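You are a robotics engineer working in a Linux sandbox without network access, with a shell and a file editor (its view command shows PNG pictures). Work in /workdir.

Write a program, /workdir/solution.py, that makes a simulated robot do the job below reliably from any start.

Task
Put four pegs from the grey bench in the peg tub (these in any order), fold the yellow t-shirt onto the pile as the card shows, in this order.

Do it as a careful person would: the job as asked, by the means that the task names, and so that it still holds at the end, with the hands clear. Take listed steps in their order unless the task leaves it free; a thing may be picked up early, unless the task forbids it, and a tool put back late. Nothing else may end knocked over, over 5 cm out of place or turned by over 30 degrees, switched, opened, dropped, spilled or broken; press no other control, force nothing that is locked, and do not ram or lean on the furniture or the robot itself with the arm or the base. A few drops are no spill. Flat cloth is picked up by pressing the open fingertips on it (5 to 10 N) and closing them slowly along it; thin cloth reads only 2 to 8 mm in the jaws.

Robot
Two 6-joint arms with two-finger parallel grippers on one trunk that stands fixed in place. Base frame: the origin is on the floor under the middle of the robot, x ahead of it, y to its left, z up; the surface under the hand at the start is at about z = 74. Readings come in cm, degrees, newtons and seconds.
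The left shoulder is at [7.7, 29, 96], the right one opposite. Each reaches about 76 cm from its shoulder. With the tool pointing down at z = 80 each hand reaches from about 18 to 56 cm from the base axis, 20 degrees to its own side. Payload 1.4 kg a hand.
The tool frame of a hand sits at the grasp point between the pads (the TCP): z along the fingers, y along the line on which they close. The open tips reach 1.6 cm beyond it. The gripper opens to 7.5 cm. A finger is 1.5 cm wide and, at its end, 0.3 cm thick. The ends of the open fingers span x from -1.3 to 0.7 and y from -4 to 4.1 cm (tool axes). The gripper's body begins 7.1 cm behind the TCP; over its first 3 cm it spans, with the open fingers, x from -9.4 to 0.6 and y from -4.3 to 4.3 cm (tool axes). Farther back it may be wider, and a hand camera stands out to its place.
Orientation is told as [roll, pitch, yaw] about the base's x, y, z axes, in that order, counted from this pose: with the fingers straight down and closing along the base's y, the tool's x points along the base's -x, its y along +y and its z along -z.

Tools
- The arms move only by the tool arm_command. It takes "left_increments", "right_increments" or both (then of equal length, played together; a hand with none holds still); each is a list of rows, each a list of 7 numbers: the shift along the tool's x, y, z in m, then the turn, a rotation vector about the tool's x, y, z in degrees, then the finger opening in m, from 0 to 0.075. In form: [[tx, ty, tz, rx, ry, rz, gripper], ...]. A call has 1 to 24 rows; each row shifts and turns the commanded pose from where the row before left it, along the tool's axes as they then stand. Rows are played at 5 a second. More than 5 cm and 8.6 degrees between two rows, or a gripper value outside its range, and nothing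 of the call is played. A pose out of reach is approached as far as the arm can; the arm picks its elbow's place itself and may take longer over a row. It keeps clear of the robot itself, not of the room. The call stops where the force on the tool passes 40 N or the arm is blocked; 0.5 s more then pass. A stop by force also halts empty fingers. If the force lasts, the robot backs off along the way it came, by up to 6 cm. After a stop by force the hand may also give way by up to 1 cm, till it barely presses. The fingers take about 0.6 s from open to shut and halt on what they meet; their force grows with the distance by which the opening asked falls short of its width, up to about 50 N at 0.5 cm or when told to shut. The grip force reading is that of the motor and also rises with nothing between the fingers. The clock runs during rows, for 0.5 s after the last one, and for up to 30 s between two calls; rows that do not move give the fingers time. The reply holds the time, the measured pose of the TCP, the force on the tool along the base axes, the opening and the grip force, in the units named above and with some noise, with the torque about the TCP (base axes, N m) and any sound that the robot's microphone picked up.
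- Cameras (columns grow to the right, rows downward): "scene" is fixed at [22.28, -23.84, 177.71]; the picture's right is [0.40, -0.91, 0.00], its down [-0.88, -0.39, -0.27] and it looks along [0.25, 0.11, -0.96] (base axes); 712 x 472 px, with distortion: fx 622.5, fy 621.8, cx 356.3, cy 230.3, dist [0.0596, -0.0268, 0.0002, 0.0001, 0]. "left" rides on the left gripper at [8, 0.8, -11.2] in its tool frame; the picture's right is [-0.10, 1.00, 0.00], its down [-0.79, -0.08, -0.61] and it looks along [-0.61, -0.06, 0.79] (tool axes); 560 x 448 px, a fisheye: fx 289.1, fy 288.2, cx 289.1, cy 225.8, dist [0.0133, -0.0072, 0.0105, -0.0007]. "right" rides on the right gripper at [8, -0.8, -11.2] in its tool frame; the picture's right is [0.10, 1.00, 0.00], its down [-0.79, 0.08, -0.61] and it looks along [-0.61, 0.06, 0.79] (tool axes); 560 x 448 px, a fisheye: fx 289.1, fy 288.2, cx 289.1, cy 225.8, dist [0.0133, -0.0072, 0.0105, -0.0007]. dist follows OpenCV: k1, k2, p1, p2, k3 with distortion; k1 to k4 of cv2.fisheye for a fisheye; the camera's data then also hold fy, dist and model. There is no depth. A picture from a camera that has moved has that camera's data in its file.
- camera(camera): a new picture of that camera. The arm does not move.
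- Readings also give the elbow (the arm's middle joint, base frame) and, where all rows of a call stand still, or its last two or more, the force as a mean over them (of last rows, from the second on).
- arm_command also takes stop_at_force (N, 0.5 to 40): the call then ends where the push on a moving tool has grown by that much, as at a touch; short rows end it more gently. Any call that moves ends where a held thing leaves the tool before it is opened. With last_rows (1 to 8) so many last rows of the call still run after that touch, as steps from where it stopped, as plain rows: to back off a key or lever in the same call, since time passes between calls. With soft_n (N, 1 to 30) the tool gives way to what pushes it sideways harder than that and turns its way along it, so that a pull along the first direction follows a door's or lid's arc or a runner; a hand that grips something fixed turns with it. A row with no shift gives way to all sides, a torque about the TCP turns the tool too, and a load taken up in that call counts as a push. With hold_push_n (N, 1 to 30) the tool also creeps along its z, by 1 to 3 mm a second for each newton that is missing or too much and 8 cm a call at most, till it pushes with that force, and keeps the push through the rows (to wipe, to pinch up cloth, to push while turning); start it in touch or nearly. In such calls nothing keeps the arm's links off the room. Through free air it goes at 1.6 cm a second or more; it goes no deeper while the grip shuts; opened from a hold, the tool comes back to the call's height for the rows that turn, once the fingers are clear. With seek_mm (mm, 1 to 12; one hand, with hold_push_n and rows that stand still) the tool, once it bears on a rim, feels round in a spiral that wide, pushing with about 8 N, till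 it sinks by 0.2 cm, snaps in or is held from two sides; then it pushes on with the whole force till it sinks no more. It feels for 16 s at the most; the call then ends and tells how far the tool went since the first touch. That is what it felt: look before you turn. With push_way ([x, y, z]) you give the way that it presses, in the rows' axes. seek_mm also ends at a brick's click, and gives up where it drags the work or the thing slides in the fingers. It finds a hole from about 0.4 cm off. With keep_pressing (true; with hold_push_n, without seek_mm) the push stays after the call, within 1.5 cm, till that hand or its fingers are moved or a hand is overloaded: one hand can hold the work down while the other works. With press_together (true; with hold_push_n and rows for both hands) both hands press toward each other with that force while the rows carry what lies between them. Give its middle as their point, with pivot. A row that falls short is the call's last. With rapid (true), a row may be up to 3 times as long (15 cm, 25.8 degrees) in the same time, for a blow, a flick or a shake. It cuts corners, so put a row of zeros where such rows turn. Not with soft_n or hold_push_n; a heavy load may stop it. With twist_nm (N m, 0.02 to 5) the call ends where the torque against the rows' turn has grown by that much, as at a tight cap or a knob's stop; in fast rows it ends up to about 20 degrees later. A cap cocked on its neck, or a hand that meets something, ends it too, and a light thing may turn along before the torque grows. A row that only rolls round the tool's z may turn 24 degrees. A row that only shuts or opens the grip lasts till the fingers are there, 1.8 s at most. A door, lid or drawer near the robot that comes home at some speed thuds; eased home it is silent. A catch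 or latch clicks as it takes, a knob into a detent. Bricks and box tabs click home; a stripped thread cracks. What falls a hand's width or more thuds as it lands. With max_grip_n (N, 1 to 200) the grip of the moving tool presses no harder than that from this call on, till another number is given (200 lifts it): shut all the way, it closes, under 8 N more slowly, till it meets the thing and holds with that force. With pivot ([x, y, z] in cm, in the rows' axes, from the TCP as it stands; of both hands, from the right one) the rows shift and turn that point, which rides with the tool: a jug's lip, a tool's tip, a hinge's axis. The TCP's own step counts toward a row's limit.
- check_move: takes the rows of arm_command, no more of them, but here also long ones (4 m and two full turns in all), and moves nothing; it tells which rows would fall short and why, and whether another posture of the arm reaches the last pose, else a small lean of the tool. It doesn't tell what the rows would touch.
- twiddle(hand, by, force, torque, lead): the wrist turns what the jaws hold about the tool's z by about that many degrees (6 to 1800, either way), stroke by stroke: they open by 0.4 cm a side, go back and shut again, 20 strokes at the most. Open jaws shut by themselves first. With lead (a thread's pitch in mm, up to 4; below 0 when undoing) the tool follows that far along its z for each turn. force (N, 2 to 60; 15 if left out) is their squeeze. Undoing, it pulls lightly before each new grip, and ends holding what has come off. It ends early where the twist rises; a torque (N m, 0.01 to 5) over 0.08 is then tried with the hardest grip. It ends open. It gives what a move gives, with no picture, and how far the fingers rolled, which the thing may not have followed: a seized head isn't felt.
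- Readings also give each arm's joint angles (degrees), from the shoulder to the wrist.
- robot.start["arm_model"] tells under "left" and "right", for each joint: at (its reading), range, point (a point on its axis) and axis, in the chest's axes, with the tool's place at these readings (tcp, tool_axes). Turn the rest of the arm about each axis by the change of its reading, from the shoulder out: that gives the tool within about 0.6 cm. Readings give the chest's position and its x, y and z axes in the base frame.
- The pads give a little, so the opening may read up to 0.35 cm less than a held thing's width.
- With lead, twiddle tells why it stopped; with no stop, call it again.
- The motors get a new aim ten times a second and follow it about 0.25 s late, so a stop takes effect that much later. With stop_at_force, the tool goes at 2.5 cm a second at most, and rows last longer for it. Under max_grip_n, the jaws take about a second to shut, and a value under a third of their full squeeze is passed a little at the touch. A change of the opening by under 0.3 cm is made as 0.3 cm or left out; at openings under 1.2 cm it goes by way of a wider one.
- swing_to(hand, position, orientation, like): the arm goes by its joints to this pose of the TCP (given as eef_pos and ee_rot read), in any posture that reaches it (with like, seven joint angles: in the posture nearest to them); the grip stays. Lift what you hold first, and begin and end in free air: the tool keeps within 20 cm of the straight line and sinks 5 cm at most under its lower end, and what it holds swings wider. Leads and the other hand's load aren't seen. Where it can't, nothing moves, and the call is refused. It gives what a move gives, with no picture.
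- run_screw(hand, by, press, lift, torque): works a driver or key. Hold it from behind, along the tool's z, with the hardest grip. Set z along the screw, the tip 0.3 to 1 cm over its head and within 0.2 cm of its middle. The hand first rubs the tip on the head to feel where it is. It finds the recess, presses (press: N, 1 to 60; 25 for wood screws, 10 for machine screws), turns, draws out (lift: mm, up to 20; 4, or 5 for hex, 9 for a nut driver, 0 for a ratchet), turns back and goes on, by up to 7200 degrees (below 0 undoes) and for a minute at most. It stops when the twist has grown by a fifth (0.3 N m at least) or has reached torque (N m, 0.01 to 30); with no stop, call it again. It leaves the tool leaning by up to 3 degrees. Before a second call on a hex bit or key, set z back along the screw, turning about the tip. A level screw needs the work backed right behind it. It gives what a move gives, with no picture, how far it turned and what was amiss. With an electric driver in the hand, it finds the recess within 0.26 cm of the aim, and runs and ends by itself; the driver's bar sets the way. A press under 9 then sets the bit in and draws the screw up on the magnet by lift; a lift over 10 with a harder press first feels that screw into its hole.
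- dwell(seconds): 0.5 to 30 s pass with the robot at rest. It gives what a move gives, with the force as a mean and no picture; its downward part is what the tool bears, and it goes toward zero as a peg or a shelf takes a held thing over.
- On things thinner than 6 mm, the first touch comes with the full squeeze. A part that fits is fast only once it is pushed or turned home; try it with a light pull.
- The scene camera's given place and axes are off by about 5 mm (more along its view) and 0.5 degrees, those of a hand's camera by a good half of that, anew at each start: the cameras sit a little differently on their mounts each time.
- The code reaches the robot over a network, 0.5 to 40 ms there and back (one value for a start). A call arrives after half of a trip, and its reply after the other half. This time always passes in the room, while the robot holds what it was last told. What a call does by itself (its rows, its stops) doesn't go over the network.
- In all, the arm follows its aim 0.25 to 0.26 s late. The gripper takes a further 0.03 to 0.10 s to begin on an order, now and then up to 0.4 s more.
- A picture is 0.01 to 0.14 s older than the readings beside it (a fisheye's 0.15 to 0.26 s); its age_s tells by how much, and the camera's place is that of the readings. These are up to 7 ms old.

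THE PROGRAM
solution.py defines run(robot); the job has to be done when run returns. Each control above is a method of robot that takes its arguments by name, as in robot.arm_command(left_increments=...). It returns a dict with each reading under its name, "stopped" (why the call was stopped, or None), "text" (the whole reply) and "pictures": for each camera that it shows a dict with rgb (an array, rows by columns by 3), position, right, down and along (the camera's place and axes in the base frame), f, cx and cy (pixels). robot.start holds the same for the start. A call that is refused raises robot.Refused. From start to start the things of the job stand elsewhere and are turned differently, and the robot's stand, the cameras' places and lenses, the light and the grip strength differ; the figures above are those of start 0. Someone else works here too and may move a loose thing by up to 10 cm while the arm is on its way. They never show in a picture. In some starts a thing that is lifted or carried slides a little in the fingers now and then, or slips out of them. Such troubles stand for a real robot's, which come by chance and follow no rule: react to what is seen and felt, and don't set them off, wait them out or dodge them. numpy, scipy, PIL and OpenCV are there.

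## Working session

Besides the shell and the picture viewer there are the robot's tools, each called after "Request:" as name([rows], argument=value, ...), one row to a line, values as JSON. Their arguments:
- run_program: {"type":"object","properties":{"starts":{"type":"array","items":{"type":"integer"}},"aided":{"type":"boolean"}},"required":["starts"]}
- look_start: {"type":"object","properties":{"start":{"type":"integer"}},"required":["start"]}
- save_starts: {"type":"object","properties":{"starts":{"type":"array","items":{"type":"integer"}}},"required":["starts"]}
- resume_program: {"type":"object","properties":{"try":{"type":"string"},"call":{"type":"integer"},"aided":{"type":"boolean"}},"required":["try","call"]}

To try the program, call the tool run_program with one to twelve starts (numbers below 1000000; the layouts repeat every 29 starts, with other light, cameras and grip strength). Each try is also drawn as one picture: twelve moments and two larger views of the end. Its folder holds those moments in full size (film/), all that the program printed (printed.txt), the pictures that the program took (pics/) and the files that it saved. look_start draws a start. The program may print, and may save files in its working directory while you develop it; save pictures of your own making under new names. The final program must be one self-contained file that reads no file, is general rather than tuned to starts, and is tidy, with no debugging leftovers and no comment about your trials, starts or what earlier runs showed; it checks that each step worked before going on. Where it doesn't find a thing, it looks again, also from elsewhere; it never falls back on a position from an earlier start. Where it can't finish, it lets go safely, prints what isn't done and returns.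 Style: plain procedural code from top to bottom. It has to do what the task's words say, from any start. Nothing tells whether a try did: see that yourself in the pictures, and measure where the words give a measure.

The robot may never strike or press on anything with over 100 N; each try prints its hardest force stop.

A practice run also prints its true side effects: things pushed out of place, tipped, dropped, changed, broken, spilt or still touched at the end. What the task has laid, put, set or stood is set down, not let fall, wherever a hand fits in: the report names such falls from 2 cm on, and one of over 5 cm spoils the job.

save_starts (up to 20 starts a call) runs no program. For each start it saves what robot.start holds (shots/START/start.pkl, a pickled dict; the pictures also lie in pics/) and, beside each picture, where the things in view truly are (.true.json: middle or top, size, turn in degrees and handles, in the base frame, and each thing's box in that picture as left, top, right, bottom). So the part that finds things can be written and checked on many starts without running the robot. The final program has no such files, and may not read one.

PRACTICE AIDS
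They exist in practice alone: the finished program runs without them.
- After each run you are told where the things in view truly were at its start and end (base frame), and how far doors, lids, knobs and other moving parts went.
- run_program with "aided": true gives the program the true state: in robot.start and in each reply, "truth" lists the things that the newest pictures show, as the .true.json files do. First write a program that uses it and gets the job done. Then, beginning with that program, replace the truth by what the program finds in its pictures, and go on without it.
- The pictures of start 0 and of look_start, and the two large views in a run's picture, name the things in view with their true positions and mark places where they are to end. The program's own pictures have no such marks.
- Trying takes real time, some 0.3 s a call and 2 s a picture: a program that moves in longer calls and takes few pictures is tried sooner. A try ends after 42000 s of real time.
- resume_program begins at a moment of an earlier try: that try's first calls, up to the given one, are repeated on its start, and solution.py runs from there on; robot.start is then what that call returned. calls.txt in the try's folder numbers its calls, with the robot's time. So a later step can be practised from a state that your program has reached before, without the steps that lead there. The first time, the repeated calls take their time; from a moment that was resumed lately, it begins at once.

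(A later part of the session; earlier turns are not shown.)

```bash
cd /workdir; ls; ls src dev runs | head -120
```

```text
dev
pics
runs
shots
solution.py
src
start0
tmp
dev:
cal1.py
cal2.py
cal3.py
cal4.py
e1.py
e2.py
e3.py
e4.py
fake.py
hooks.py
lay.py
lib.py
lib2.py
mk.sh
sheet.py
tk.py
util.py
v1.py
x1.py

runs:
003_start28
004_start14
005_start14
006_start13
006_start14
006_start2
006_start8
007_start0
007_start12
007_start13
007_start14
007_start15
007_start18
007_start2
007_start24
007_start25
007_start26
007_start6
007_start8
008_start0
008_start10
008_start12
008_start13
008_start14
008_start15
008_start18
008_start2
008_start24
008_start25
008_start26
008_start8
010_start0
010_start1
010_start12
010_start16
010_start2
010_start21
010_start27
010_start28
010_start3
010_start4
010_start5
010_start9

src:
a_core.py
```

```bash
cd /workdir; cat src/a_core.py; cat dev/mk.sh dev/hooks.py dev/x1.py dev/fake.py dev/util.py
```

```text
"""Put four pegs in the tub, then fold the yellow t-shirt onto the pile as the card shows.

Lengths are in cm and angles in degrees, in the base frame. Arm postures are six joint angles.
"""
import itertools

import cv2
import numpy as np
from scipy import ndimage, optimize
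from scipy.spatial.transform import Rotation

HANDS = ("left", "right")
OTHER = {"left": "right", "right": "left"}
BASE = {"left": np.array([6.0, 30.0, 96.0]), "right": np.array([6.0, -30.0, 96.0])}
JOINT_LOW = np.array([-140.0, -80.0, 18.0, -85.0, 8.0, -113.0])
JOINT_HIGH = np.array([140.0, 112.0, 170.0, 85.0, 172.0, 113.0])
TUCKED = np.array([0.0, 92.0, 76.0, 90.0, 0.0])
UP = np.array([0.0, 0.0, 1.0])
DOWN = np.diag([-1.0, 1.0, -1.0])
BENCH = 74.0

# Top views of the bench are images on this grid: rows run toward the robot, columns to its right.
CELL = 0.25
GRID_X, GRID_Y = np.meshgrid(np.arange(100, -25, -CELL), np.arange(75, -100, -CELL), indexing="ij")
GRID = np.stack([GRID_X, GRID_Y], -1)

# Balls that cover the hand (tool frame), and the radii of those and of the balls along the arm.
HAND_BALLS = np.array([[-1.5, 2.5, -3], [-1.5, -2.5, -3], [-7.5, 2.5, -9], [-7.5, -2.5, -9], [-1.5, 2.5, -9],
                       [-1.5, -2.5, -9], [8.3, 0, -11.6], [3.5, 0, -12], [-4.45, 0, -13]])
BALL_RADII = np.array([2.0] * 8 + [4.5] * 9)
ON_ROBOT = 3

state = {}


class Trouble(Exception):
    """A step could not be planned or did not work."""


# ---------------------------------------------------------------- geometry

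def vec(*values):
    return np.array(values, float)


def norm(v):
    return np.linalg.norm(v, axis=-1)


def unit(angle):
    return np.stack([np.cos(np.radians(angle)), np.sin(np.radians(angle))], -1)


def heading(v):
    return np.degrees(np.arctan2(v[..., 1], v[..., 0]))


def wrap(angle, period=360):
    return (angle + period / 2) % period - period / 2


def at(xy, z):
    """Points with these ground positions and heights."""
    xy, z = np.broadcast_arrays(np.asarray(xy, float), np.asarray(z, float)[..., None])
    return np.concatenate([xy, z[..., :1]], -1)


def turned(rotvec):
    rotvec = np.asarray(rotvec, float)
    return Rotation.from_rotvec(rotvec.reshape(-1, 3), degrees=True).as_matrix().reshape(rotvec.shape + (3,))


def placed(shape, origin, angle):
    """A flat shape, its first axis turned to this angle and its origin put there; one for each origin."""
    origin, angle = np.asarray(origin)[..., None, :], np.asarray(angle)[..., None]
    return origin + shape[:, :1] * unit(angle) + shape[:, 1:] * unit(angle + 90)


def cell(xy):
    row = np.clip(np.rint((GRID_X[0, 0] - xy[..., 0]) / CELL), 0, GRID_X.shape[0] - 1)
    column = np.clip(np.rint((GRID_Y[0, 0] - xy[..., 1]) / CELL), 0, GRID_X.shape[1] - 1)
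    return np.nan_to_num(row).astype(int), np.nan_to_num(column).astype(int)


def depth(mask):
    """For each cell, how far it lies inside the mask; below zero outside of it."""
    inside = cv2.distanceTransform(mask.astype(np.uint8), cv2.DIST_L2, 5)
    outside = cv2.distanceTransform((~mask).astype(np.uint8), cv2.DIST_L2, 5)
    return np.clip(np.where(mask, inside - 0.5, 0.5 - outside) * CELL, -200, 200)


def opened(mask, radius):
    return depth(depth(mask) > radius) > -radius


def closed(mask, radius):
    return depth(depth(mask) > -radius) > radius


def patches(mask, least):
    """The connected parts of a mask with at least this area, the largest first."""
    count, labels, stats, _ = cv2.connectedComponentsWithStats(mask.astype(np.uint8))
    order = sorted(range(1, count), key=lambda k: -stats[k, 4])
    return [labels == k for k in order if stats[k, 4] * CELL ** 2 >= least]


# ---------------------------------------------------------------- the arms

def tool(yaw, tilt=0.0, toward=None):
    """Tool axes: fingers down, turned by yaw, then tilted so that they point toward that heading."""
    yaw, tilt, toward = np.broadcast_arrays(yaw, tilt, yaw if toward is None else toward)
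    return turned(at(unit(toward - 90.0), 0) * tilt[..., None]) @ turned(UP * yaw[..., None]) @ DOWN


def bearing(hand, xy):
    return heading(np.asarray(xy)[..., :2] - BASE[hand][:2])


def chain(hand, joints):
    """TCP, tool axes and the places of shoulder, elbow, wrist and last joint."""
    base, shoulder, elbow, pitch, swing, roll = np.moveaxis(np.radians(joints), -1, 0)[..., None]
    out = np.concatenate([np.cos(base), np.sin(base), 0 * base], -1)
    side = np.cross(UP, out)
    upper, fore, link = (out * np.sin(t) + UP * np.cos(t)
                         for t in (shoulder, shoulder + elbow - 0.2402, shoulder + elbow + pitch))
    places = [BASE[hand] + 2 * out]
    for length, way in ((26.4, upper), (25.22, fore), (7.41, link)):
        places.append(places[-1] + length * way)
    z = link * np.sin(swing) + side * np.cos(swing)
    x = np.cross(side, link)
    x = x * np.cos(roll) + np.cross(z, x) * np.sin(roll)
    return places[-1] + 16.6 * z + 4.45 * x, np.stack([x, np.cross(z, x), z], -1), places


def pose_of(hand, joints):
    return chain(hand, joints)[:2]


def solve(hand, tcp, axes, limited=True):
    """The joints that give this pose; NaN where there are none."""
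    x, z = axes[..., 0], axes[..., 2]
    last = tcp - 16.6 * z - 4.45 * x - BASE[hand]
    base = heading(last)
    out, side = at(unit(base), 0), at(unit(base + 90), 0)
    pitch = np.arctan2((z * out).sum(-1), z[..., 2]) % (2 * np.pi)
    far = (last * out).sum(-1) - 2 - 7.41 * np.sin(pitch)
    high = last[..., 2] - 7.41 * np.cos(pitch)
    bend = np.arccos(np.clip((far ** 2 + high ** 2 - 26.4 ** 2 - 25.22 ** 2) / (2 * 26.4 * 25.22), -1, 1))
    shoulder = np.arctan2(far, high) - np.arctan2(25.22 * np.sin(bend), 26.4 + 25.22 * np.cos(bend))
    unrolled = np.cross(side, out * np.sin(pitch)[..., None] + UP * np.cos(pitch)[..., None])
    roll = np.arctan2((x * np.cross(z, unrolled)).sum(-1), (x * unrolled).sum(-1))
    swing = np.arccos(np.clip((z * side).sum(-1), -1, 1))
    joints = np.degrees(np.stack([np.radians(base), shoulder, bend + 0.2402, pitch - shoulder - bend - 0.2402,
                                  swing, roll], -1))
    if limited:
        motors = joints - state["offsets"][hand]
        joints[((motors < JOINT_LOW) | (motors > JOINT_HIGH) | (bend < 0.08)[..., None]).any(-1)] = np.nan
    return joints


def balls(hand, joints):
    """Middles of the balls that cover a hand and its arm."""
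    tcp, axes, (shoulder, elbow, wrist, last) = chain(hand, joints)
    arm = [last, wrist] + [wrist + (elbow - wrist) * k for k in (0.33, 0.67, 1)]
    arm += [elbow + (shoulder - elbow) * k for k in (0.33, 0.67, 1)]
    return np.concatenate([tcp[..., None, :] + HAND_BALLS @ np.swapaxes(axes, -1, -2), np.stack(arm, -2)], -2)


def set_heights(heights):
    """Keep a map of how high things stand, widened for each size of ball."""
    heights = np.where((GRID_X < 16.5) & (abs(GRID_Y) < 52), np.maximum(heights, 92), heights)
    state["heights"] = {}
    for radius in set(BALL_RADII):
        disc = cv2.getStructuringElement(cv2.MORPH_ELLIPSE, (2 * int(radius / CELL) + 1,) * 2)
        state["heights"][radius] = cv2.dilate(heights.astype(np.float32), disc)


def headroom(hand, joints):
    """How far the hand and arm, but for the fingertips, stay above everything; below zero if out of reach."""
    middles = balls(hand, joints)
    room = [middles[..., k, 2] - radius - state["heights"][radius][cell(middles[..., k, :])]
            for k, radius in enumerate(BALL_RADII[:-ON_ROBOT])]
    return np.nan_to_num(np.min(room, 0), nan=-99)


def leeway(hand, joints):
    """How far the whole hand and arm stay off everything, the other arm included."""
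    tcp = pose_of(hand, joints)[0]
    tips = tcp[..., 2] - 2.6 - state["heights"][4.5][cell(tcp)]
    apart = gap({hand: joints, OTHER[hand]: aim_joints(OTHER[hand])}) - 1
    return np.nan_to_num(np.min([headroom(hand, joints), tips, apart], 0), nan=-99)


def gap(postures):
    """How far the two arms stay apart."""
    left, right = (balls(hand, postures[hand]) for hand in HANDS)
    between = norm(left[..., :, None, :] - right[..., None, :, :]) - BALL_RADII - BALL_RADII[:, None]
    return np.nan_to_num(between.min((-1, -2)), nan=-99)


def posture(hand, tcp, yaw=None, room=0.5):
    """Joints that put the TCP there, as upright and as near to this yaw as they can; None if there are none."""
    facing = bearing(hand, tcp)
    roll = 0.0 if yaw is None else np.clip(wrap(yaw - facing), -105, 105)
    share, tilt = np.meshgrid([1, 0.75, 0.5, 0.25, 0], np.arange(-30, 116, 2.5))
    joints = solve(hand, np.asarray(tcp, float), tool(facing + roll * share, tilt, facing))
    cost = np.where(headroom(hand, joints) > room, abs(tilt) + (1 - share) * abs(roll) * 2, np.inf)
    return joints.reshape(-1, 6)[cost.argmin()] if np.isfinite(cost.min()) else None


def read_pose(hand):
    reply = state["reply"]
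    axes = Rotation.from_euler("xyz", reply[hand + "_ee_rot"], degrees=True).as_matrix() @ DOWN
    return vec(*reply[hand + "_eef_pos"]), axes


def read_joints(hand):
    """Where the joints truly are."""
    return solve(hand, *read_pose(hand), limited=False) + state["offsets"][hand]


def aim_joints(hand):
    """Where the joints were last told to be."""
    return solve(hand, *state["aim"][hand], limited=False) + state["offsets"][hand]


def aim_point(hand):
    return pose_of(hand, aim_joints(hand))[0]


def width(hand):
    return state["reply"][hand + "_width"]


# ---------------------------------------------------------------- moving

def between(ways, shares):
    """Postures at these places along a list of postures, counted in steps of the list."""
    return np.stack([np.interp(shares, np.arange(len(ways)), joint) for joint in np.transpose(ways)], -1)


def paced(ways, step):
    """Rows of postures for each hand that follow its way at an even speed, the hands in step."""
    count = len(next(iter(ways.values()))) - 1
    shares = np.linspace(0, count, 30 * count + 1)
    effort = np.full(len(shares) - 1, 1e-6)
    for hand, way in ways.items():
        tcp, axes = pose_of(hand, between(way, shares))
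        turn = Rotation.from_matrix(np.swapaxes(axes[:-1], 1, 2) @ axes[1:]).magnitude()
        effort = np.max([effort, norm(np.diff(tcp, axis=0)) / step, np.degrees(turn) / 7.9], 0)
    total = np.concatenate([[0], np.cumsum(effort)])
    shares = np.interp(np.linspace(0, total[-1], int(np.ceil(total[-1])) + 1)[1:], total, shares)
    return {hand: between(way, shares) for hand, way in ways.items()}


def move(*legs, step=4.6, opening=None, rest=0, **options):
    """Play legs of {hand: postures to pass}, with the fingers going to this opening, then rest some rows."""
    postures = {hand: [aim_joints(hand)] for hand in legs[0]}
    for leg in legs:
        for hand, rows in paced({h: [postures[h][-1], *leg[h]] for h in leg}, step).items():
            postures[hand] += list(rows)
    rows = {}
    for hand, way in postures.items():
        if opening is not None:
            state["opening"][hand] = opening
        tcp, axes = state["aim"][hand]
        rows[hand] = []
        for next_tcp, next_axes in zip(*pose_of(hand, np.array(way[1:] + way[-1:] * rest) - state["offsets"][hand])):
            turn = Rotation.from_matrix(axes.T @ next_axes).as_rotvec(degrees=True)
            rows[hand].append(np.r_[(next_tcp - tcp) @ axes / 100, turn, state["opening"][hand] / 100].tolist())
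            tcp, axes = next_tcp, next_axes
        state["aim"][hand] = tcp, axes
    for first in range(0, len(rows[hand]), 24):
        state["reply"] = state["robot"].arm_command(
            **{hand + "_increments": rows[hand][first:first + 24] for hand in rows}, **options)
        if state["reply"]["stopped"]:
            log("STOP", state["reply"]["stopped"])  #dev
            for hand in rows:
                state["aim"][hand] = read_pose(hand)
            raise Trouble(state["reply"]["stopped"])


def grip(hands, opening, rest=0, **options):
    move({hand: [aim_joints(hand)] for hand in hands}, opening=opening, rest=rest, **options)


def raised(hand, joints, rise):
    """The posture that much straight above this one, tilted further where it must be."""
    tcp, axes = pose_of(hand, joints)
    tilts = turned(at(unit(bearing(hand, tcp) - 90), 0) * np.arange(0, 60, 2.0)[:, None])
    options = solve(hand, tcp + UP * rise, tilts @ axes)
    options = options[~np.isnan(options[:, 0])]
    return options[0] if len(options) else None


def travel(hand, goal, opening=None, rest=0):
    """Take one hand to a posture by a way that is clear of the room and of the other arm."""
    start = aim_joints(hand)
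    ends = [pose_of(hand, joints)[0] for joints in (start, goal)]
    tucked = [np.r_[joints[0], TUCKED] for joints in (start, goal)]
    best = -np.inf, None
    for height, detour in itertools.product((0, 83, 88, 95), ([], tucked)):
        lifts = [raised(hand, joints, max(0, height - tcp[2])) for joints, tcp in zip((start, goal), ends)]
        if any(lift is None for lift in lifts):
            continue
        room = leeway(hand, between([lifts[0], *detour, lifts[1]], np.linspace(0, len(detour) + 1, 60))).min()
        if room > best[0] + 0.3:
            best = room, [lifts[0]], detour + [lifts[1]], [goal]
        if best[0] > 1.5:
            break
    if best[0] < -0.5:
        raise Trouble(f"the {hand} hand has no clear way")
    legs, last = [], start
    for leg in best[1:]:
        if abs(leg[-1] - last).max() > 0.01 or len(leg) > 1:
            legs.append({hand: leg})
        last = leg[-1]
    move(*(legs or [{hand: [goal]}]), opening=opening, rest=rest)


def park(hand):
    """Take a hand out of the way, to its own side."""
    goal = np.r_[60 if hand == "left" else -75, TUCKED]
    if abs(goal - aim_joints(hand)).max() > 8:
        travel(hand, goal)


def wake(robot):
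    state.clear()
    state.update(robot=robot, reply=robot.start, offsets={hand: np.zeros(6) for hand in HANDS})
    if "left_eef_pos" not in robot.start:  #dev
        state["reply"] = robot.dwell(seconds=0.5)  #dev
    state["aim"] = {hand: read_pose(hand) for hand in HANDS}
    state["opening"] = {hand: min(width(hand), 7.5) for hand in HANDS}
    far = np.min([norm(GRID - BASE[hand][:2]) for hand in HANDS], 0)
    set_heights(np.clip(BENCH + 2.7 * np.maximum(far - 54, GRID_X - 58), BENCH + 7, BENCH + 27))


#!/bin/bash
# mk.sh [extra dev files...] : src/*.py + hooks + extras -> solution.py
cd /workdir; cat src/*.py dev/hooks.py $(for e in "$@"; do echo dev/$e.py; done) > solution.py; python3 -c "import ast;ast.parse(open('solution.py').read())"; date


import time, pickle
T0 = time.time()


def log(*a):
    with open('log.txt', 'a') as f:
        print(f"{state['reply']['time']:.0f}/{time.time()-T0:.0f}", *[np.round(x, 1).tolist() if isinstance(x, (np.ndarray, np.floating, float)) else x for x in a], file=f)


def true(name):
    return [t for t in state.get('truth') or state['reply'].get('truth') or [] if t['name'] == name]


def view_posture(hand, target, height, roll=0.0, least_tilt=0.0):
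    facing = bearing(hand, target)
    for tilt in np.arange(least_tilt, 71, 5.0):
        axes = tool(facing + roll, tilt, facing)
        sight = axes @ vec(-0.26, 0, 0.97)
        lens = axes @ vec(8, 0, -11.2)
        tcp = at(target, BENCH) - sight * (BENCH - height - lens[2]) / sight[2] - lens
        joints = solve(hand, tcp, axes)
        if leeway(hand, joints) > 2:
            return joints


def run(robot):
    wake(robot); views = []
    mid = np.mean([t['centre'][:2] for t in true('peg') + true('peg tub')], 0)
    def snap(hand, tag):
        p = robot.camera(camera=hand)['pictures'][hand]; p = {k: v for k, v in p.items() if k != 'rgb'}
        views.append((hand, tag, p, read_joints(hand), aim_joints(hand), read_joints(OTHER[hand])))
    for hand in ('right', 'left'):
        park(OTHER[hand])
        for facing in ((-50, -5, 40) if hand == 'right' else (5, -40)):
            for far, z, tilt in ((25, 103, 6), (46, 101, 20)):
                travel(hand, solve(hand, at(BASE[hand][:2] + far * unit(facing), z), tool(facing, tilt)), opening=0, rest=2); snap(hand, 'survey')
        for z, roll, tilt in ((100, 0, 0), (90, 70, 0), (110, 0, 30), (90, -70, 0), (88, 0, 20), (100, 50, 15), (100, -50, 15), (88, 0, 0)):
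            q = view_posture(hand, mid, z, roll, tilt)
            if q is None: log('no view', hand, z, roll); continue
            travel(hand, q); snap(hand, 'quick'); state['reply'] = robot.dwell(seconds=0.6); snap(hand, 'cal')
    pickle.dump((views, true('peg')), open('views.pkl', 'wb'))
    park('left'); hand = 'right'
    travel(hand, solve(hand, vec(36, -10, 92), tool(0.)))
    for z in (78, 82, 88):
        for yaw in (0, 90):
            out = []
            for x in (26, 24, 22, 20, 18, 16):
                p, R = state['aim'][hand]
                rows = [np.r_[(vec(36, -10, z) - p) @ R / 100, 0, 0, -yaw, 0].tolist(), np.r_[vec(x - 36, 0, 0) @ tool(yaw * 1.) / 100, 0, 0, 0, 0].tolist()]
                t = robot.check_move(right_increments=rows)['text']; out.append((x, round(float(headroom(hand, solve(hand, vec(x, -10, z), tool(yaw * 1.)))), 1), t[:130]))
            log(z, yaw, *out)
"""Dry run of solution.py against a kinematic stand-in, to catch coding errors."""
import sys,pickle,importlib.util,numpy as np
sys.path.insert(0,'/workdir/dev')
import util
from scipy.spatial.transform import Rotation as Rot
spec=importlib.util.spec_from_file_location('sol','/workdir/solution.py'); sol=importlib.util.module_from_spec(spec); spec.loader.exec_module(sol)
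D=np.diag([-1.,1,-1])
class Fake:
    class Refused(Exception): pass
    def __init__(s,i):
        s.start=pickle.load(open(f'/workdir/shots/{i}/start.pkl','rb')); s.start['truth']=util.truth(i); s.r=dict(s.start); s.t=0
        s.P={h:[np.array(s.r[h+'_eef_pos']),Rot.from_euler('xyz',s.r[h+'_ee_rot'],degrees=True).as_matrix()@D] for h in('left','right')}
    def reply(s):
        for h,(p,R) in s.P.items():
            s.r[h+'_eef_pos']=list(map(float,p.round(2))); s.r[h+'_ee_rot']=list(map(float,Rot.from_matrix(R@D).as_euler('xyz',degrees=True)))
        s.r['time']=round(s.t,1); return dict(s.r)
    def arm_command(s,**k):
        for h in s.P:
            rows=k.get(h+'_increments')
            if rows is None: continue
            assert 1<=len(rows)<=24; m=3 if k.get('rapid') else 1
            for r in rows:
                assert np.linalg.norm(r[:3])<=0.05*m and np.linalg.norm(r[3:6])<=8.6*m and 0<=r[6]<=0.075,r
                p,R=s.P[h]; s.P[h]=[p+R@np.array(r[:3])*100,R@Rot.from_rotvec(r[3:6],degrees=True).as_matrix()]; s.r[h+'_width']=max(r[6]*100,0.4)
            n=len(rows)
        s.t+=n*0.2+0.5; return s.reply()
    def camera(s,camera): return {'pictures':{camera:s.start['pictures'][camera]},'truth':s.start['truth']}
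    def dwell(s,seconds): s.t+=seconds; return s.reply()
    def check_move(s,**k): return {'text':'ok'}
if __name__=='__main__':
    for i in sys.argv[1:]: f=Fake(int(i)); sol.run(f); print(i,round(f.t))
import cv2, numpy as np, pickle, json
def project(p, P):
    P=np.asarray(P,float); d=P-np.asarray(p['position'])
    x=d@np.asarray(p['right']); y=d@np.asarray(p['down']); z=d@np.asarray(p['along'])
    k=p['dist']
    if p['model']=='fisheye':
        r=np.hypot(x,y)+1e-9; t=np.arctan2(r,z); t2=t*t
        s=t*(1+t2*(k[0]+t2*(k[1]+t2*(k[2]+t2*k[3]))))/r
        u,v=x*s,y*s; ok=t<1.15
    else:
        ok=z>1; z=np.where(ok,z,1); a,b=x/z,y/z; r2=a*a+b*b; ok&=r2<1.2
        s=1+r2*(k[0]+r2*(k[1]+r2*k[4]))
        u=a*s+2*k[2]*a*b+k[3]*(r2+2*a*a); v=b*s+k[2]*(r2+2*b*b)+2*k[3]*a*b
    return np.stack([np.where(ok,p['cx']+p['f']*u,-1e4),np.where(ok,p['cy']+p['fy']*v,-1e4)],-1)
def ortho(p,x0=-20,x1=100,y0=-100,y1=70,res=0.25,z=74):
    xs=np.arange(x1,x0,-res); ys=np.arange(y1,y0,-res)
    X,Y=np.meshgrid(xs,ys,indexing='ij')
    uv=project(p,np.stack([X,Y,np.full_like(X,z)],-1)).astype(np.float32)
    return cv2.remap(p['rgb'],uv[...,0],uv[...,1],cv2.INTER_LINEAR)
def load(path):
    p=json.load(open(path[:-4]+'.json')); p['rgb']=cv2.imread(path)[...,::-1].copy(); return p
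def truth(i):
    th={}
    for c in ['scene','left','right']:
        for t in json.load(open(f'/workdir/shots/{i}/pics/000_{c}.true.json'))['things']:
            th[(t['name'],tuple(t['centre']))]=t
    return list(th.values())
def grid(ims,n):
    ims=list(ims)
    while len(ims)%n: ims.append(np.zeros_like(ims[0]))
    return np.vstack([np.hstack(ims[i:i+n]) for i in range(0,len(ims),n)])
```

```bash
cd /workdir; cat runs/010_start0/log.txt | cut -c1-1500; ls runs/010_start0 runs/010_start0/pics | head -80; cat dev/cal4.py; cat dev/lib2.py; cat dev/e4.py
```

```text
64/72 no view left 110 0
90/95 78 0 (26, -4.4, 'every row is in reach') (24, -4.4, 'every row is in reach') (22, -4.4, 'every row is in reach') (20, -4.4, 'every row is in reach') (18, -4.4, 'every row is in reach') (16, -13.0, "right hand would fall short: row 2 (row 2: the arm would meet the robot's body; short by 1.1 cm and 0.0 degrees; no clear posture ")
90/96 78 90 (26, -2.0, 'every row is in reach') (24, -2.0, 'every row is in reach') (22, -2.0, 'every row is in reach') (20, -13.0, "right hand would fall short: row 2 (row 2: the arm would meet the robot's body; short by 0.7 cm and 0.0 degrees; no clear posture ") (18, -13.0, "right hand would fall short: row 2 (row 2: the arm would meet the robot's body; short by 2.6 cm and 0.0 degrees; no clear posture ") (16, -13.0, "right hand would fall short: row 2 (row 2: the arm would meet the robot's body; short by 4.7 cm and 0.0 degrees; no clear posture ")
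90/96 82 0 (26, -0.4, 'every row is in reach') (24, -0.4, 'every row is in reach') (22, -0.4, 'every row is in reach') (20, -0.4, 'every row is in reach') (18, -0.4, 'every row is in reach') (16, -9.0, "right hand would fall short: row 2 (row 2: the arm would meet the robot's body; short by 1.1 cm and 0.0 degrees; no clear posture ")
90/97 82 90 (26, 2.0, 'every row is in reach') (24, 2.0, 'every row is in reach') (22, 2.0, 'every row is in reach') (20, -9.0, 'every row is in reach') (18, -9.0, 'every row is in reach') (16, -9.0, "right hand would fall short: row 2 (row 2: the arm would meet the robot's body; short by 2.1 cm and 0.0 degrees; no clear posture ")
90/97 88 0 (26, 5.6, 'every row is in reach') (24, 5.6, 'every row is in reach') (22, 5.6, 'every row is in reach') (20, 5.6, 'every row is in reach') (18, 5.6, 'every row is in reach') (16, -3.0, 'every row is in reach')
90/97 88 90 (26, 8.0, 'every row is in reach') (24, 8.0, 'every row is in reach') (22, 8.0, 'every row is in reach') (20, -3.0, 'every row is in reach') (18, -3.0, 'every row is in reach') (16, -3.0, 'every row is in reach')
runs/010_start0:
calls.txt
film
film.png
log.txt
pics
printed.txt
solution.py
views.pkl

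runs/010_start0/pics:
000_left.json
000_left.png
000_right.json
000_right.png
000_scene.json
000_scene.png
004_right.json
004_right.png
006_right.json
006_right.png
008_right.json
008_right.png
011_right.json
011_right.png
013_right.json
013_right.png
015_right.json
015_right.png
018_right.json
018_right.png
020_right.json
020_right.png
022_right.json
022_right.png
024_right.json
024_right.png
027_right.json
027_right.png
029_right.json
029_right.png
031_right.json
031_right.png
033_right.json
033_right.png
036_right.json
036_right.png
038_right.json
038_right.png
040_right.json
040_right.png
042_right.json
042_right.png
045_right.json
045_right.png
047_right.json
047_right.png
049_right.json
049_right.png
051_right.json
051_right.png
055_left.json
055_left.png
057_left.json
057_left.png
060_left.json
060_left.png
062_left.json
062_left.png
064_left.json
064_left.png
066_left.json
066_left.png
069_left.json
069_left.png
071_left.json
071_left.png
074_left.json
074_left.png
076_left.json
import sys,time; sys.path.insert(0,'dev')
exec(open('dev/cal2.py').read().split("N={")[0])
def rays(p,uv):
    a=(uv[:,0]-p['cx'])/p['f']; b=(uv[:,1]-p['cy'])/p['fy']; d=np.hypot(a,b)+1e-9; t=d.copy(); k=p['dist']
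    for _ in range(5): t2=t*t; t=d/(1+t2*(k[0]+t2*(k[1]+t2*(k[2]+t2*k[3]))))
    return np.stack([np.sin(t)*a/d,np.sin(t)*b/d,np.cos(t)],1)
mask=np.zeros((448,560),np.uint8); cv2.circle(mask,(289,226),290,255,-1); cv2.fillPoly(mask,[np.array([[205,170],[390,165],[505,305],[480,448],[110,448],[95,315]])],0)
sift=cv2.SIFT_create(600,contrastThreshold=0.015); bf=cv2.BFMatcher()
for st in [14,12,13,15,18,24,25,26,6,0,8]:
    t0=time.time(); V=[]
    for h in HANDS:
        D=[d for d in data if d[0]==st and d[1]==h]; last=None; sg=np.zeros(6)
        for k,d in enumerate(D):
            t,R=toolpose(h,d[3]); q=ik(h,t,R)
            if q is None: continue
            if k==1: last=ik(h,*{'left':(A(25,48,100),tool(35,10)),'right':(A(25,-48,100),tool(-35,10))}[h])
            if last is not None: sg=np.where(abs(q-last)>1,np.sign(q-last),sg)
            last=q
            if not k: continue
            g=cv2.imread(d[2],0); kp,de=sift.detectAndCompute(g,mask)
            V.append(dict(h=h,q=q,sg=sg.copy(),p=d[3],obs=d[4],r=rays(d[3],np.array([k.pt for k in kp])),de=de,f0=fk(h,q)))
    def poses(x):
        out=[]
        for v in V:
            y=x[:15] if v['h']=='left' else x[15:]; p=v['p']; W=np.stack([p['right'],p['down'],p['along']],1)
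            t1,R1=fk(v['h'],v['q']+y[:6]-y[9:]*v['sg']); D=R1@v['f0'][1].T
            out.append((t1+D@(np.array(p['position'])-v['f0'][0]),D@W@rv(y[6:9])))
        return np.array([o[0] for o in out]),np.array([o[1] for o in out])
    I=[];J=[];a=[];b=[]
    for i in range(len(V)):
        for j in range(i):
            m=[m for m,n in bf.knnMatch(V[i]['de'],V[j]['de'],k=2) if m.distance<0.7*n.distance]
            I+=[i]*len(m); J+=[j]*len(m); a+=[V[i]['r'][k.queryIdx] for k in m]; b+=[V[j]['r'][k.trainIdx] for k in m]
    I,J,a,b=map(np.array,(I,J,a,b))
    PI=[];PJ=[];pa=[];pb=[]
    for i in range(len(V)):
        for j in range(i):
            for P,u in V[i]['obs']:
                for Q,w in V[j]['obs']:
                    if (P==Q).all(): PI.append(i); PJ.append(j); pa.append(rays(V[i]['p'],u[None])[0]); pb.append(rays(V[j]['p'],w[None])[0])
    PI,PJ,pa,pb=map(np.array,(PI,PJ,pa,pb))
    def epi(x):
        C,W=poses(x); u=np.einsum('nij,nj->ni',W[I],a); w=np.einsum('nij,nj->ni',W[J],b); t=C[I]-C[J]
        n1=np.cross(t,u); n2=np.cross(t,w)
        e=289*(n1*w).sum(1)/np.sqrt((n1**2).sum(1)+(n2**2).sum(1))
        def hit(I,a):
            u=np.einsum('nij,nj->ni',W[I],a); return (C[I]+u*((75.3-C[I,2])/u[:,2])[:,None])[:,:2]
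        g=3*(hit(PI,pa)-hit(PJ,pb)).ravel()
        return {'e':e,'g':g,'b':np.concatenate([e,g])}[sys.argv[1]]
    pr=np.tile([2,2,2,2,2,2,.3,.3,.3,.3,.3,.3,.3,.3,.6],2); x0=np.tile([0]*9+[.3,.2,0,.1,.1,.6],2)*1.; x=x0.copy()
    for s in (12,4,1.5,0.7,0.7):
        for it in range(2):
            r=epi(x); w=1/(1+(r/s)**2); Jm=np.stack([(epi(x+0.01*e)-r)/0.01 for e in np.eye(30)],1)*w[:,None]/3
            x=x-np.linalg.solve(Jm.T@Jm+np.diag(pr**-2.),Jm.T@(r*w/3)+(x-x0)/pr**2)
    r=epi(x); out=[]
    for xx in (x*0,x):
        C,W=poses(xx); E={h:[] for h in HANDS}
        for v,c,w in zip(V,C,W):
            for P,uv in v['obs']:
                d=w@rays(v['p'],uv[None])[0]; E[v['h']].append((c+d*(75.2-c[2])/d[2]-P)[:2])
        out+=[f"{h[0]} {np.median(E[h],0).round(1)} {np.median(np.linalg.norm(E[h]-np.median(E[h],0),axis=1)):.2f}" for h in HANDS if E[h]]
    print(st,len(r),(abs(r)<1).sum(),'|'.join(out),'t',round(time.time()-t0,1))
import pickle
def log(*a):
    with open('log.txt','a') as f: print(*a,file=f)
def note(tag):
    r=S['r']; t=shirt() or {}
    log(f"{tag:8s} t={r['time']:.0f}/{time.time()-S['t0']:.0f}",*[f"{h[0]}{np.round(r[h+'_eef_pos'],1).tolist()} F{np.round(r[h+'_wrist_force']).astype(int).tolist()} w{r[h+'_width']}".replace(', ',',') for h in HANDS],'|',str([t.get('own_corners'),t.get('neck')]).replace(' ',''),t.get('top_z'),t.get('lies_open'))
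def project(p,P):
    d=np.asarray(P,float)-p['position']; x=d@p['right']; y=d@p['down']; z=d@p['along']; k=p['dist']
    if p['model']=='fisheye':
        r=np.hypot(x,y)+1e-9; t=np.arctan2(r,z); t2=t*t
        s=t*(1+t2*(k[0]+t2*(k[1]+t2*(k[2]+t2*k[3]))))/r; u,v=x*s,y*s; ok=t<1.1
    else:
        ok=z>1; z=np.where(ok,z,1); a,b=x/z,y/z; r2=a*a+b*b; ok&=r2<1.2
        s=1+r2*(k[0]+r2*(k[1]+r2*k[4])); u=a*s+2*k[2]*a*b+k[3]*(r2+2*a*a); v=b*s+k[2]*(r2+2*b*b)+2*k[3]*a*b
    return np.stack([np.where(ok,p['cx']+p['f']*u,-1e4),np.where(ok,p['cy']+p['fy']*v,-1e4)],-1)
RES=0.2
GX,GY=np.meshgrid(np.arange(90,0,-RES),np.arange(50,-80,-RES),indexing='ij')
def ortho(p,z=74.5):
    uv=project(p,np.stack([GX,GY,np.full_like(GX,z)],-1)).astype(np.float32)
    return cv2.remap(p['rgb'],uv[...,0],uv[...,1],cv2.INTER_LINEAR)
def yellow(im):
    n=np.log(cv2.GaussianBlur(im,(0,0),1).astype(np.float32)+3)
    m=((n[...,1]-n[...,2]>0.55)&(n[...,0]>n[...,1])).astype(np.uint8)
    m=cv2.morphologyEx(m,cv2.MORPH_OPEN,np.ones((3,3)))
    c=max(cv2.findContours(m,cv2.RETR_EXTERNAL,cv2.CHAIN_APPROX_NONE)[0],key=cv2.contourArea)
    m[:]=0; cv2.drawContours(m,[c],0,1,-1); return m>0
def lean(h,p,yaw,tmin=0):
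    """orientation nearest to this yaw, leaning least"""
    p=np.array(p,float); az=azim(h,p); d=wrap(yaw-az)
    for k in (1,0.75,0.5,0.25,0):
        for t in np.arange(tmin,111,2.):
            R=tool(az+np.clip(d,-112,112)*k,t,az); q=ik(h,p,R)
            if q is not None and q[2]>24: return R
    log('unreachable',h,p); return tool(az,70,az)
def flat(h,xy,yaw,z=75.6):
    """level-fingered orientation for a pinch, closing across this yaw where reach allows"""
    az=azim(h,xy); d=(yaw-az+90)%180-90; best=None
    for e in np.arange(-110,111,10.):
        y=az+d+e
        if abs(y-az)>112: continue
        for t in sorted(np.arange(-30,39,2.),key=abs):
            R=tool(y,t); q=ik(h,A(*xy,z),R); q2=ik(h,A(*xy,z+4),R)
            if q is not None and q2 is not None and q[2]>22:
                c=abs(e)+abs(t)
                if best is None or c<best[0]: best=(c,R,y)
                break
    return best
def lowest(P):
    pts=A([0,0,1.6],[0,4,1.6],[0,-4,1.6],[10,2,-10],[10,-2,-10],[-9.4,4.3,-7.1],[-9.4,-4.3,-7.1],[-4,6,-12],[-4,-6,-12])
    return min((p+pts@R.T)[:,2].min() for p,R in P)
def hop(to,g=None):
    paths={}
    for h,b in to.items():
        a=S['cmd'][h]; b=(np.array(b[0],float),b[1])
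        for up in (0,4,8,14,20):
            a2=(a[0]+UP*max(0,min(up,80+up-a[0][2])),a[1]); b2=(b[0]+UP*max(0,min(up,80+up-b[0][2])),b[1])
            if ik(h,*a2) is None: a2=(a2[0],lean(h,a2[0],ang(-a[1][:2,0])))
            if ik(h,*b2) is None: b2=(b2[0],lean(h,b2[0],ang(-b[1][:2,0])))
            mid=sweep(h,a2,b2)
            if lowest([a2]+mid)>81: break
        paths[h]=(line(a,a2) if a2[0][2]>a[0][2] else [])+mid+(line(b2,b) if b2[0][2]>b[0][2] else [])
    return play(paths,g and {h:[g[h]] for h in g})
def track(ways,v=4.8,g=None,**kw):
    """ways: hand -> list of poses of equal length, played in step"""
    paths={h:[] for h in ways}; last={h:S['cmd'][h] for h in ways}
    for k in range(len(next(iter(ways.values())))):
        n=max(len(line(last[h],ways[h][k],v)) for h in ways)
        for h in ways: paths[h]+=line(last[h],ways[h][k],n=n); last[h]=ways[h][k]
    return play(paths,g,**kw)
def touchz(R): return 74+1.6*-R[2,2]+max(0.7*-R[2,0],1.3*R[2,0]*0.5)
def pinch(spots,g=4.0,dz=-0.1):
    """spots: hand -> (xy, yaw)"""
    for h in spots:
        while flat(h,*spots[h]) is None: log('pull in'); spots[h]=(spots[h][0]-unit(azim(h,spots[h][0]))*2,spots[h][1])
    F={h:flat(h,xy,yaw) for h,(xy,yaw) in spots.items()}
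    hop({h:(A(*spots[h][0],79.5),F[h][1]) for h in spots},{h:g for h in spots})
    for h in spots: pic(h)
    track({h:[(A(*spots[h][0],touchz(F[h][1])+dz),F[h][1])] for h in spots},v=2); note('down')
    grip(list(spots),0); note('shut')
    return {h:F[h][2] for h in spots}
def release(hs,g=3.5):
    grip(hs,g)
    track({h:[(S['cmd'][h][0]+UP*6,S['cmd'][h][1])] for h in hs})
PARK={'left':(A(24,55,100),tool(55,10)),'right':(A(24,-55,100),tool(-55,10))}
def look(tag):
    hop(PARK); p=pic('scene'); S['r']=dict(S['r'],truth=S['truth']); note(tag)
    im=ortho(p); S['n']=S.get('n',0)+1; cv2.imwrite(f"top{S['n']:02d}_{tag}.png",im[...,::-1])
    try: m=yellow(im)
    except ValueError: return None
    S['pts']=np.stack([GX[m],GY[m]],1); return S['pts']
def pegs_truth():
    pegs=things('peg'); tub=np.array(things('peg tub')[0]['centre'][:2])
    for k,pg in enumerate(pegs):
        c=np.array(pg['centre'][:2])
        h=min(HANDS,key=lambda h:max(np.linalg.norm(c-BASE[h][:2]),np.linalg.norm(tub-BASE[h][:2])))
        R=reach(h,[*c,80],pg['yaw'])
        hop({h:(A(*c,80),R),HANDS[h=='left']:PARK[HANDS[h=='left']]},{h:4})
        go(h,[*c,76.2-1.6*(1+R[2,2])]); grip(h,0)
        az=azim(h,tub); t=tub+unit(az+90)*(1.1 if k%2 else -1.1); Rt=reach(h,[*t,84],az)
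        hop({h:(A(*t,84),Rt)})
        go(h,[*t,77.5+(1.6 if k>1 else 0)-1.6*(1+Rt[2,2])]); grip(h,2.6); go(h,[*t,84])
def lay1(h,T,E,yaw,top=131):
    p=S['cmd'][h][0]; T=np.array(T,float); E=np.array(E,float)
    W=[A(*(p[:2]+(T-p[:2])*k*k),p[2]+(top-p[2])*k) for k in (0.2,0.4,0.6,0.8,1)]
    W+=[A(*(T+(E-T)*k),top+(77.5-top)*min(1,k*1.05)) for k in (0.2,0.4,0.6,0.8,1)]
    track({h:[(w,lean(h,w,azim(h,w) if k else yaw)) for k,w in enumerate(W)]}); note('laid')
    release([h])
def stretch(c,z,d,dmax,yaws,step=1.5):
    def ways(d): return {h:[(A(c[0],c[1]+s*d/2,z),lean(h,A(c[0],c[1]+s*d/2,z),yaws[h]))] for h,s in zip(HANDS,(1,-1))}
    ps={h:S['cmd'][h] for h in HANDS}; W=ways(d)
    mid={h:A(*(ps[h][0][:2]*0.8+W[h][0][0][:2]*0.2),(z+76)/2) for h in HANDS}
    track({h:[(mid[h],lean(h,mid[h],yaws[h]))]+W[h] for h in HANDS}); note('hung')
    while d+step<=dmax:
        d+=step; track(ways(d)); f=S['r']['right_wrist_force'][1]-S['r']['left_wrist_force'][1]; note(f'd{d:.0f} {f:.0f}')
        if f>16: break
    return d
def lay2(c,z,d,xend,yaws):
    W={h:[A(c[0]+(xend-c[0])*k,c[1]+s*(d/2-0.8),z+(76.8-z)*min(1,k*1.05)) for k in (0.25,0.5,0.75,1)] for h,s in zip(HANDS,(1,-1))}
    track({h:[(w,lean(h,w,yaws[h])) for w in W[h]] for h in HANDS}); note('laid2'); release(HANDS)
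def tip(P,away,inset=2.0):
    q=P[np.argmax(np.linalg.norm(P-away,axis=1))]
    u=q-P[np.linalg.norm(P-q,axis=1)<4].mean(0); u/=np.linalg.norm(u)
    return q-u*inset,ang(u)
def run(robot):
    begin(robot); L=layout(); V=[14,8,13,26,25,18,24,10,12,15,0,2].index(L); log('layout',L,'variant',V)
    pegs_truth()
    P=look('heap'); c=P.mean(0)
    q=P[np.argmax(P@unit(V*30.))]; u=(q-c)/np.linalg.norm(q-c)
    spot=(q-u*2.5,ang(u))
    x0=40; T=A(x0,12); E=A(x0,-40)
    for k in range(3):
        yaw=pinch({'right':spot})['right']
        if S['r']['right_width']<0.05: release(['right']); yaw=pinch({'right':spot},5,-0.4)['right']
        lay1('right',T,E,yaw)
        P=look('one'); spot=tip(P,E)
    a=spot; b=tip(P,a[0]); d=np.linalg.norm(a[0]-b[0]); log('d',d)
    pinch({'left':a,'right':b}); yaws={'left':0,'right':0}
    c=A(58,-12); d=stretch(c,112,d-2,d+8,yaws); pic('scene')
    lay2(c,112,d,28,yaws); look('diag')
    hop({'right':aim('right',A(30,-15,118),A(42,-12,74),180)}) if False else None
    oc=np.array(shirt()['own_corners'])[:,:2]; mid=oc.mean(0)
    pair=oc[:2] if V%2 else oc[2:]
    pair=sorted(pair,key=lambda p:-p[1]); P=S['pts']; sp={}
    for h,q in zip(HANDS,pair):
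        u=q-P[np.linalg.norm(P-q,axis=1)<5].mean(0); u=u/np.linalg.norm(u) if np.linalg.norm(u)>0.6 else (q-mid)/np.linalg.norm(q-mid)
        sp[h]=(q-u*2,ang(u))
    if np.linalg.norm(pair[0]-pair[1])<8: log('no pair'); return
    pinch(sp); d0=16 if V%2 else 36
    c=A(60,-10); z=122 if V%2 else 114; d=stretch(c,z,d0,d0+20,yaws,2); pic('scene')
    lay2(c,z,d,26,yaws); look('flat')
```

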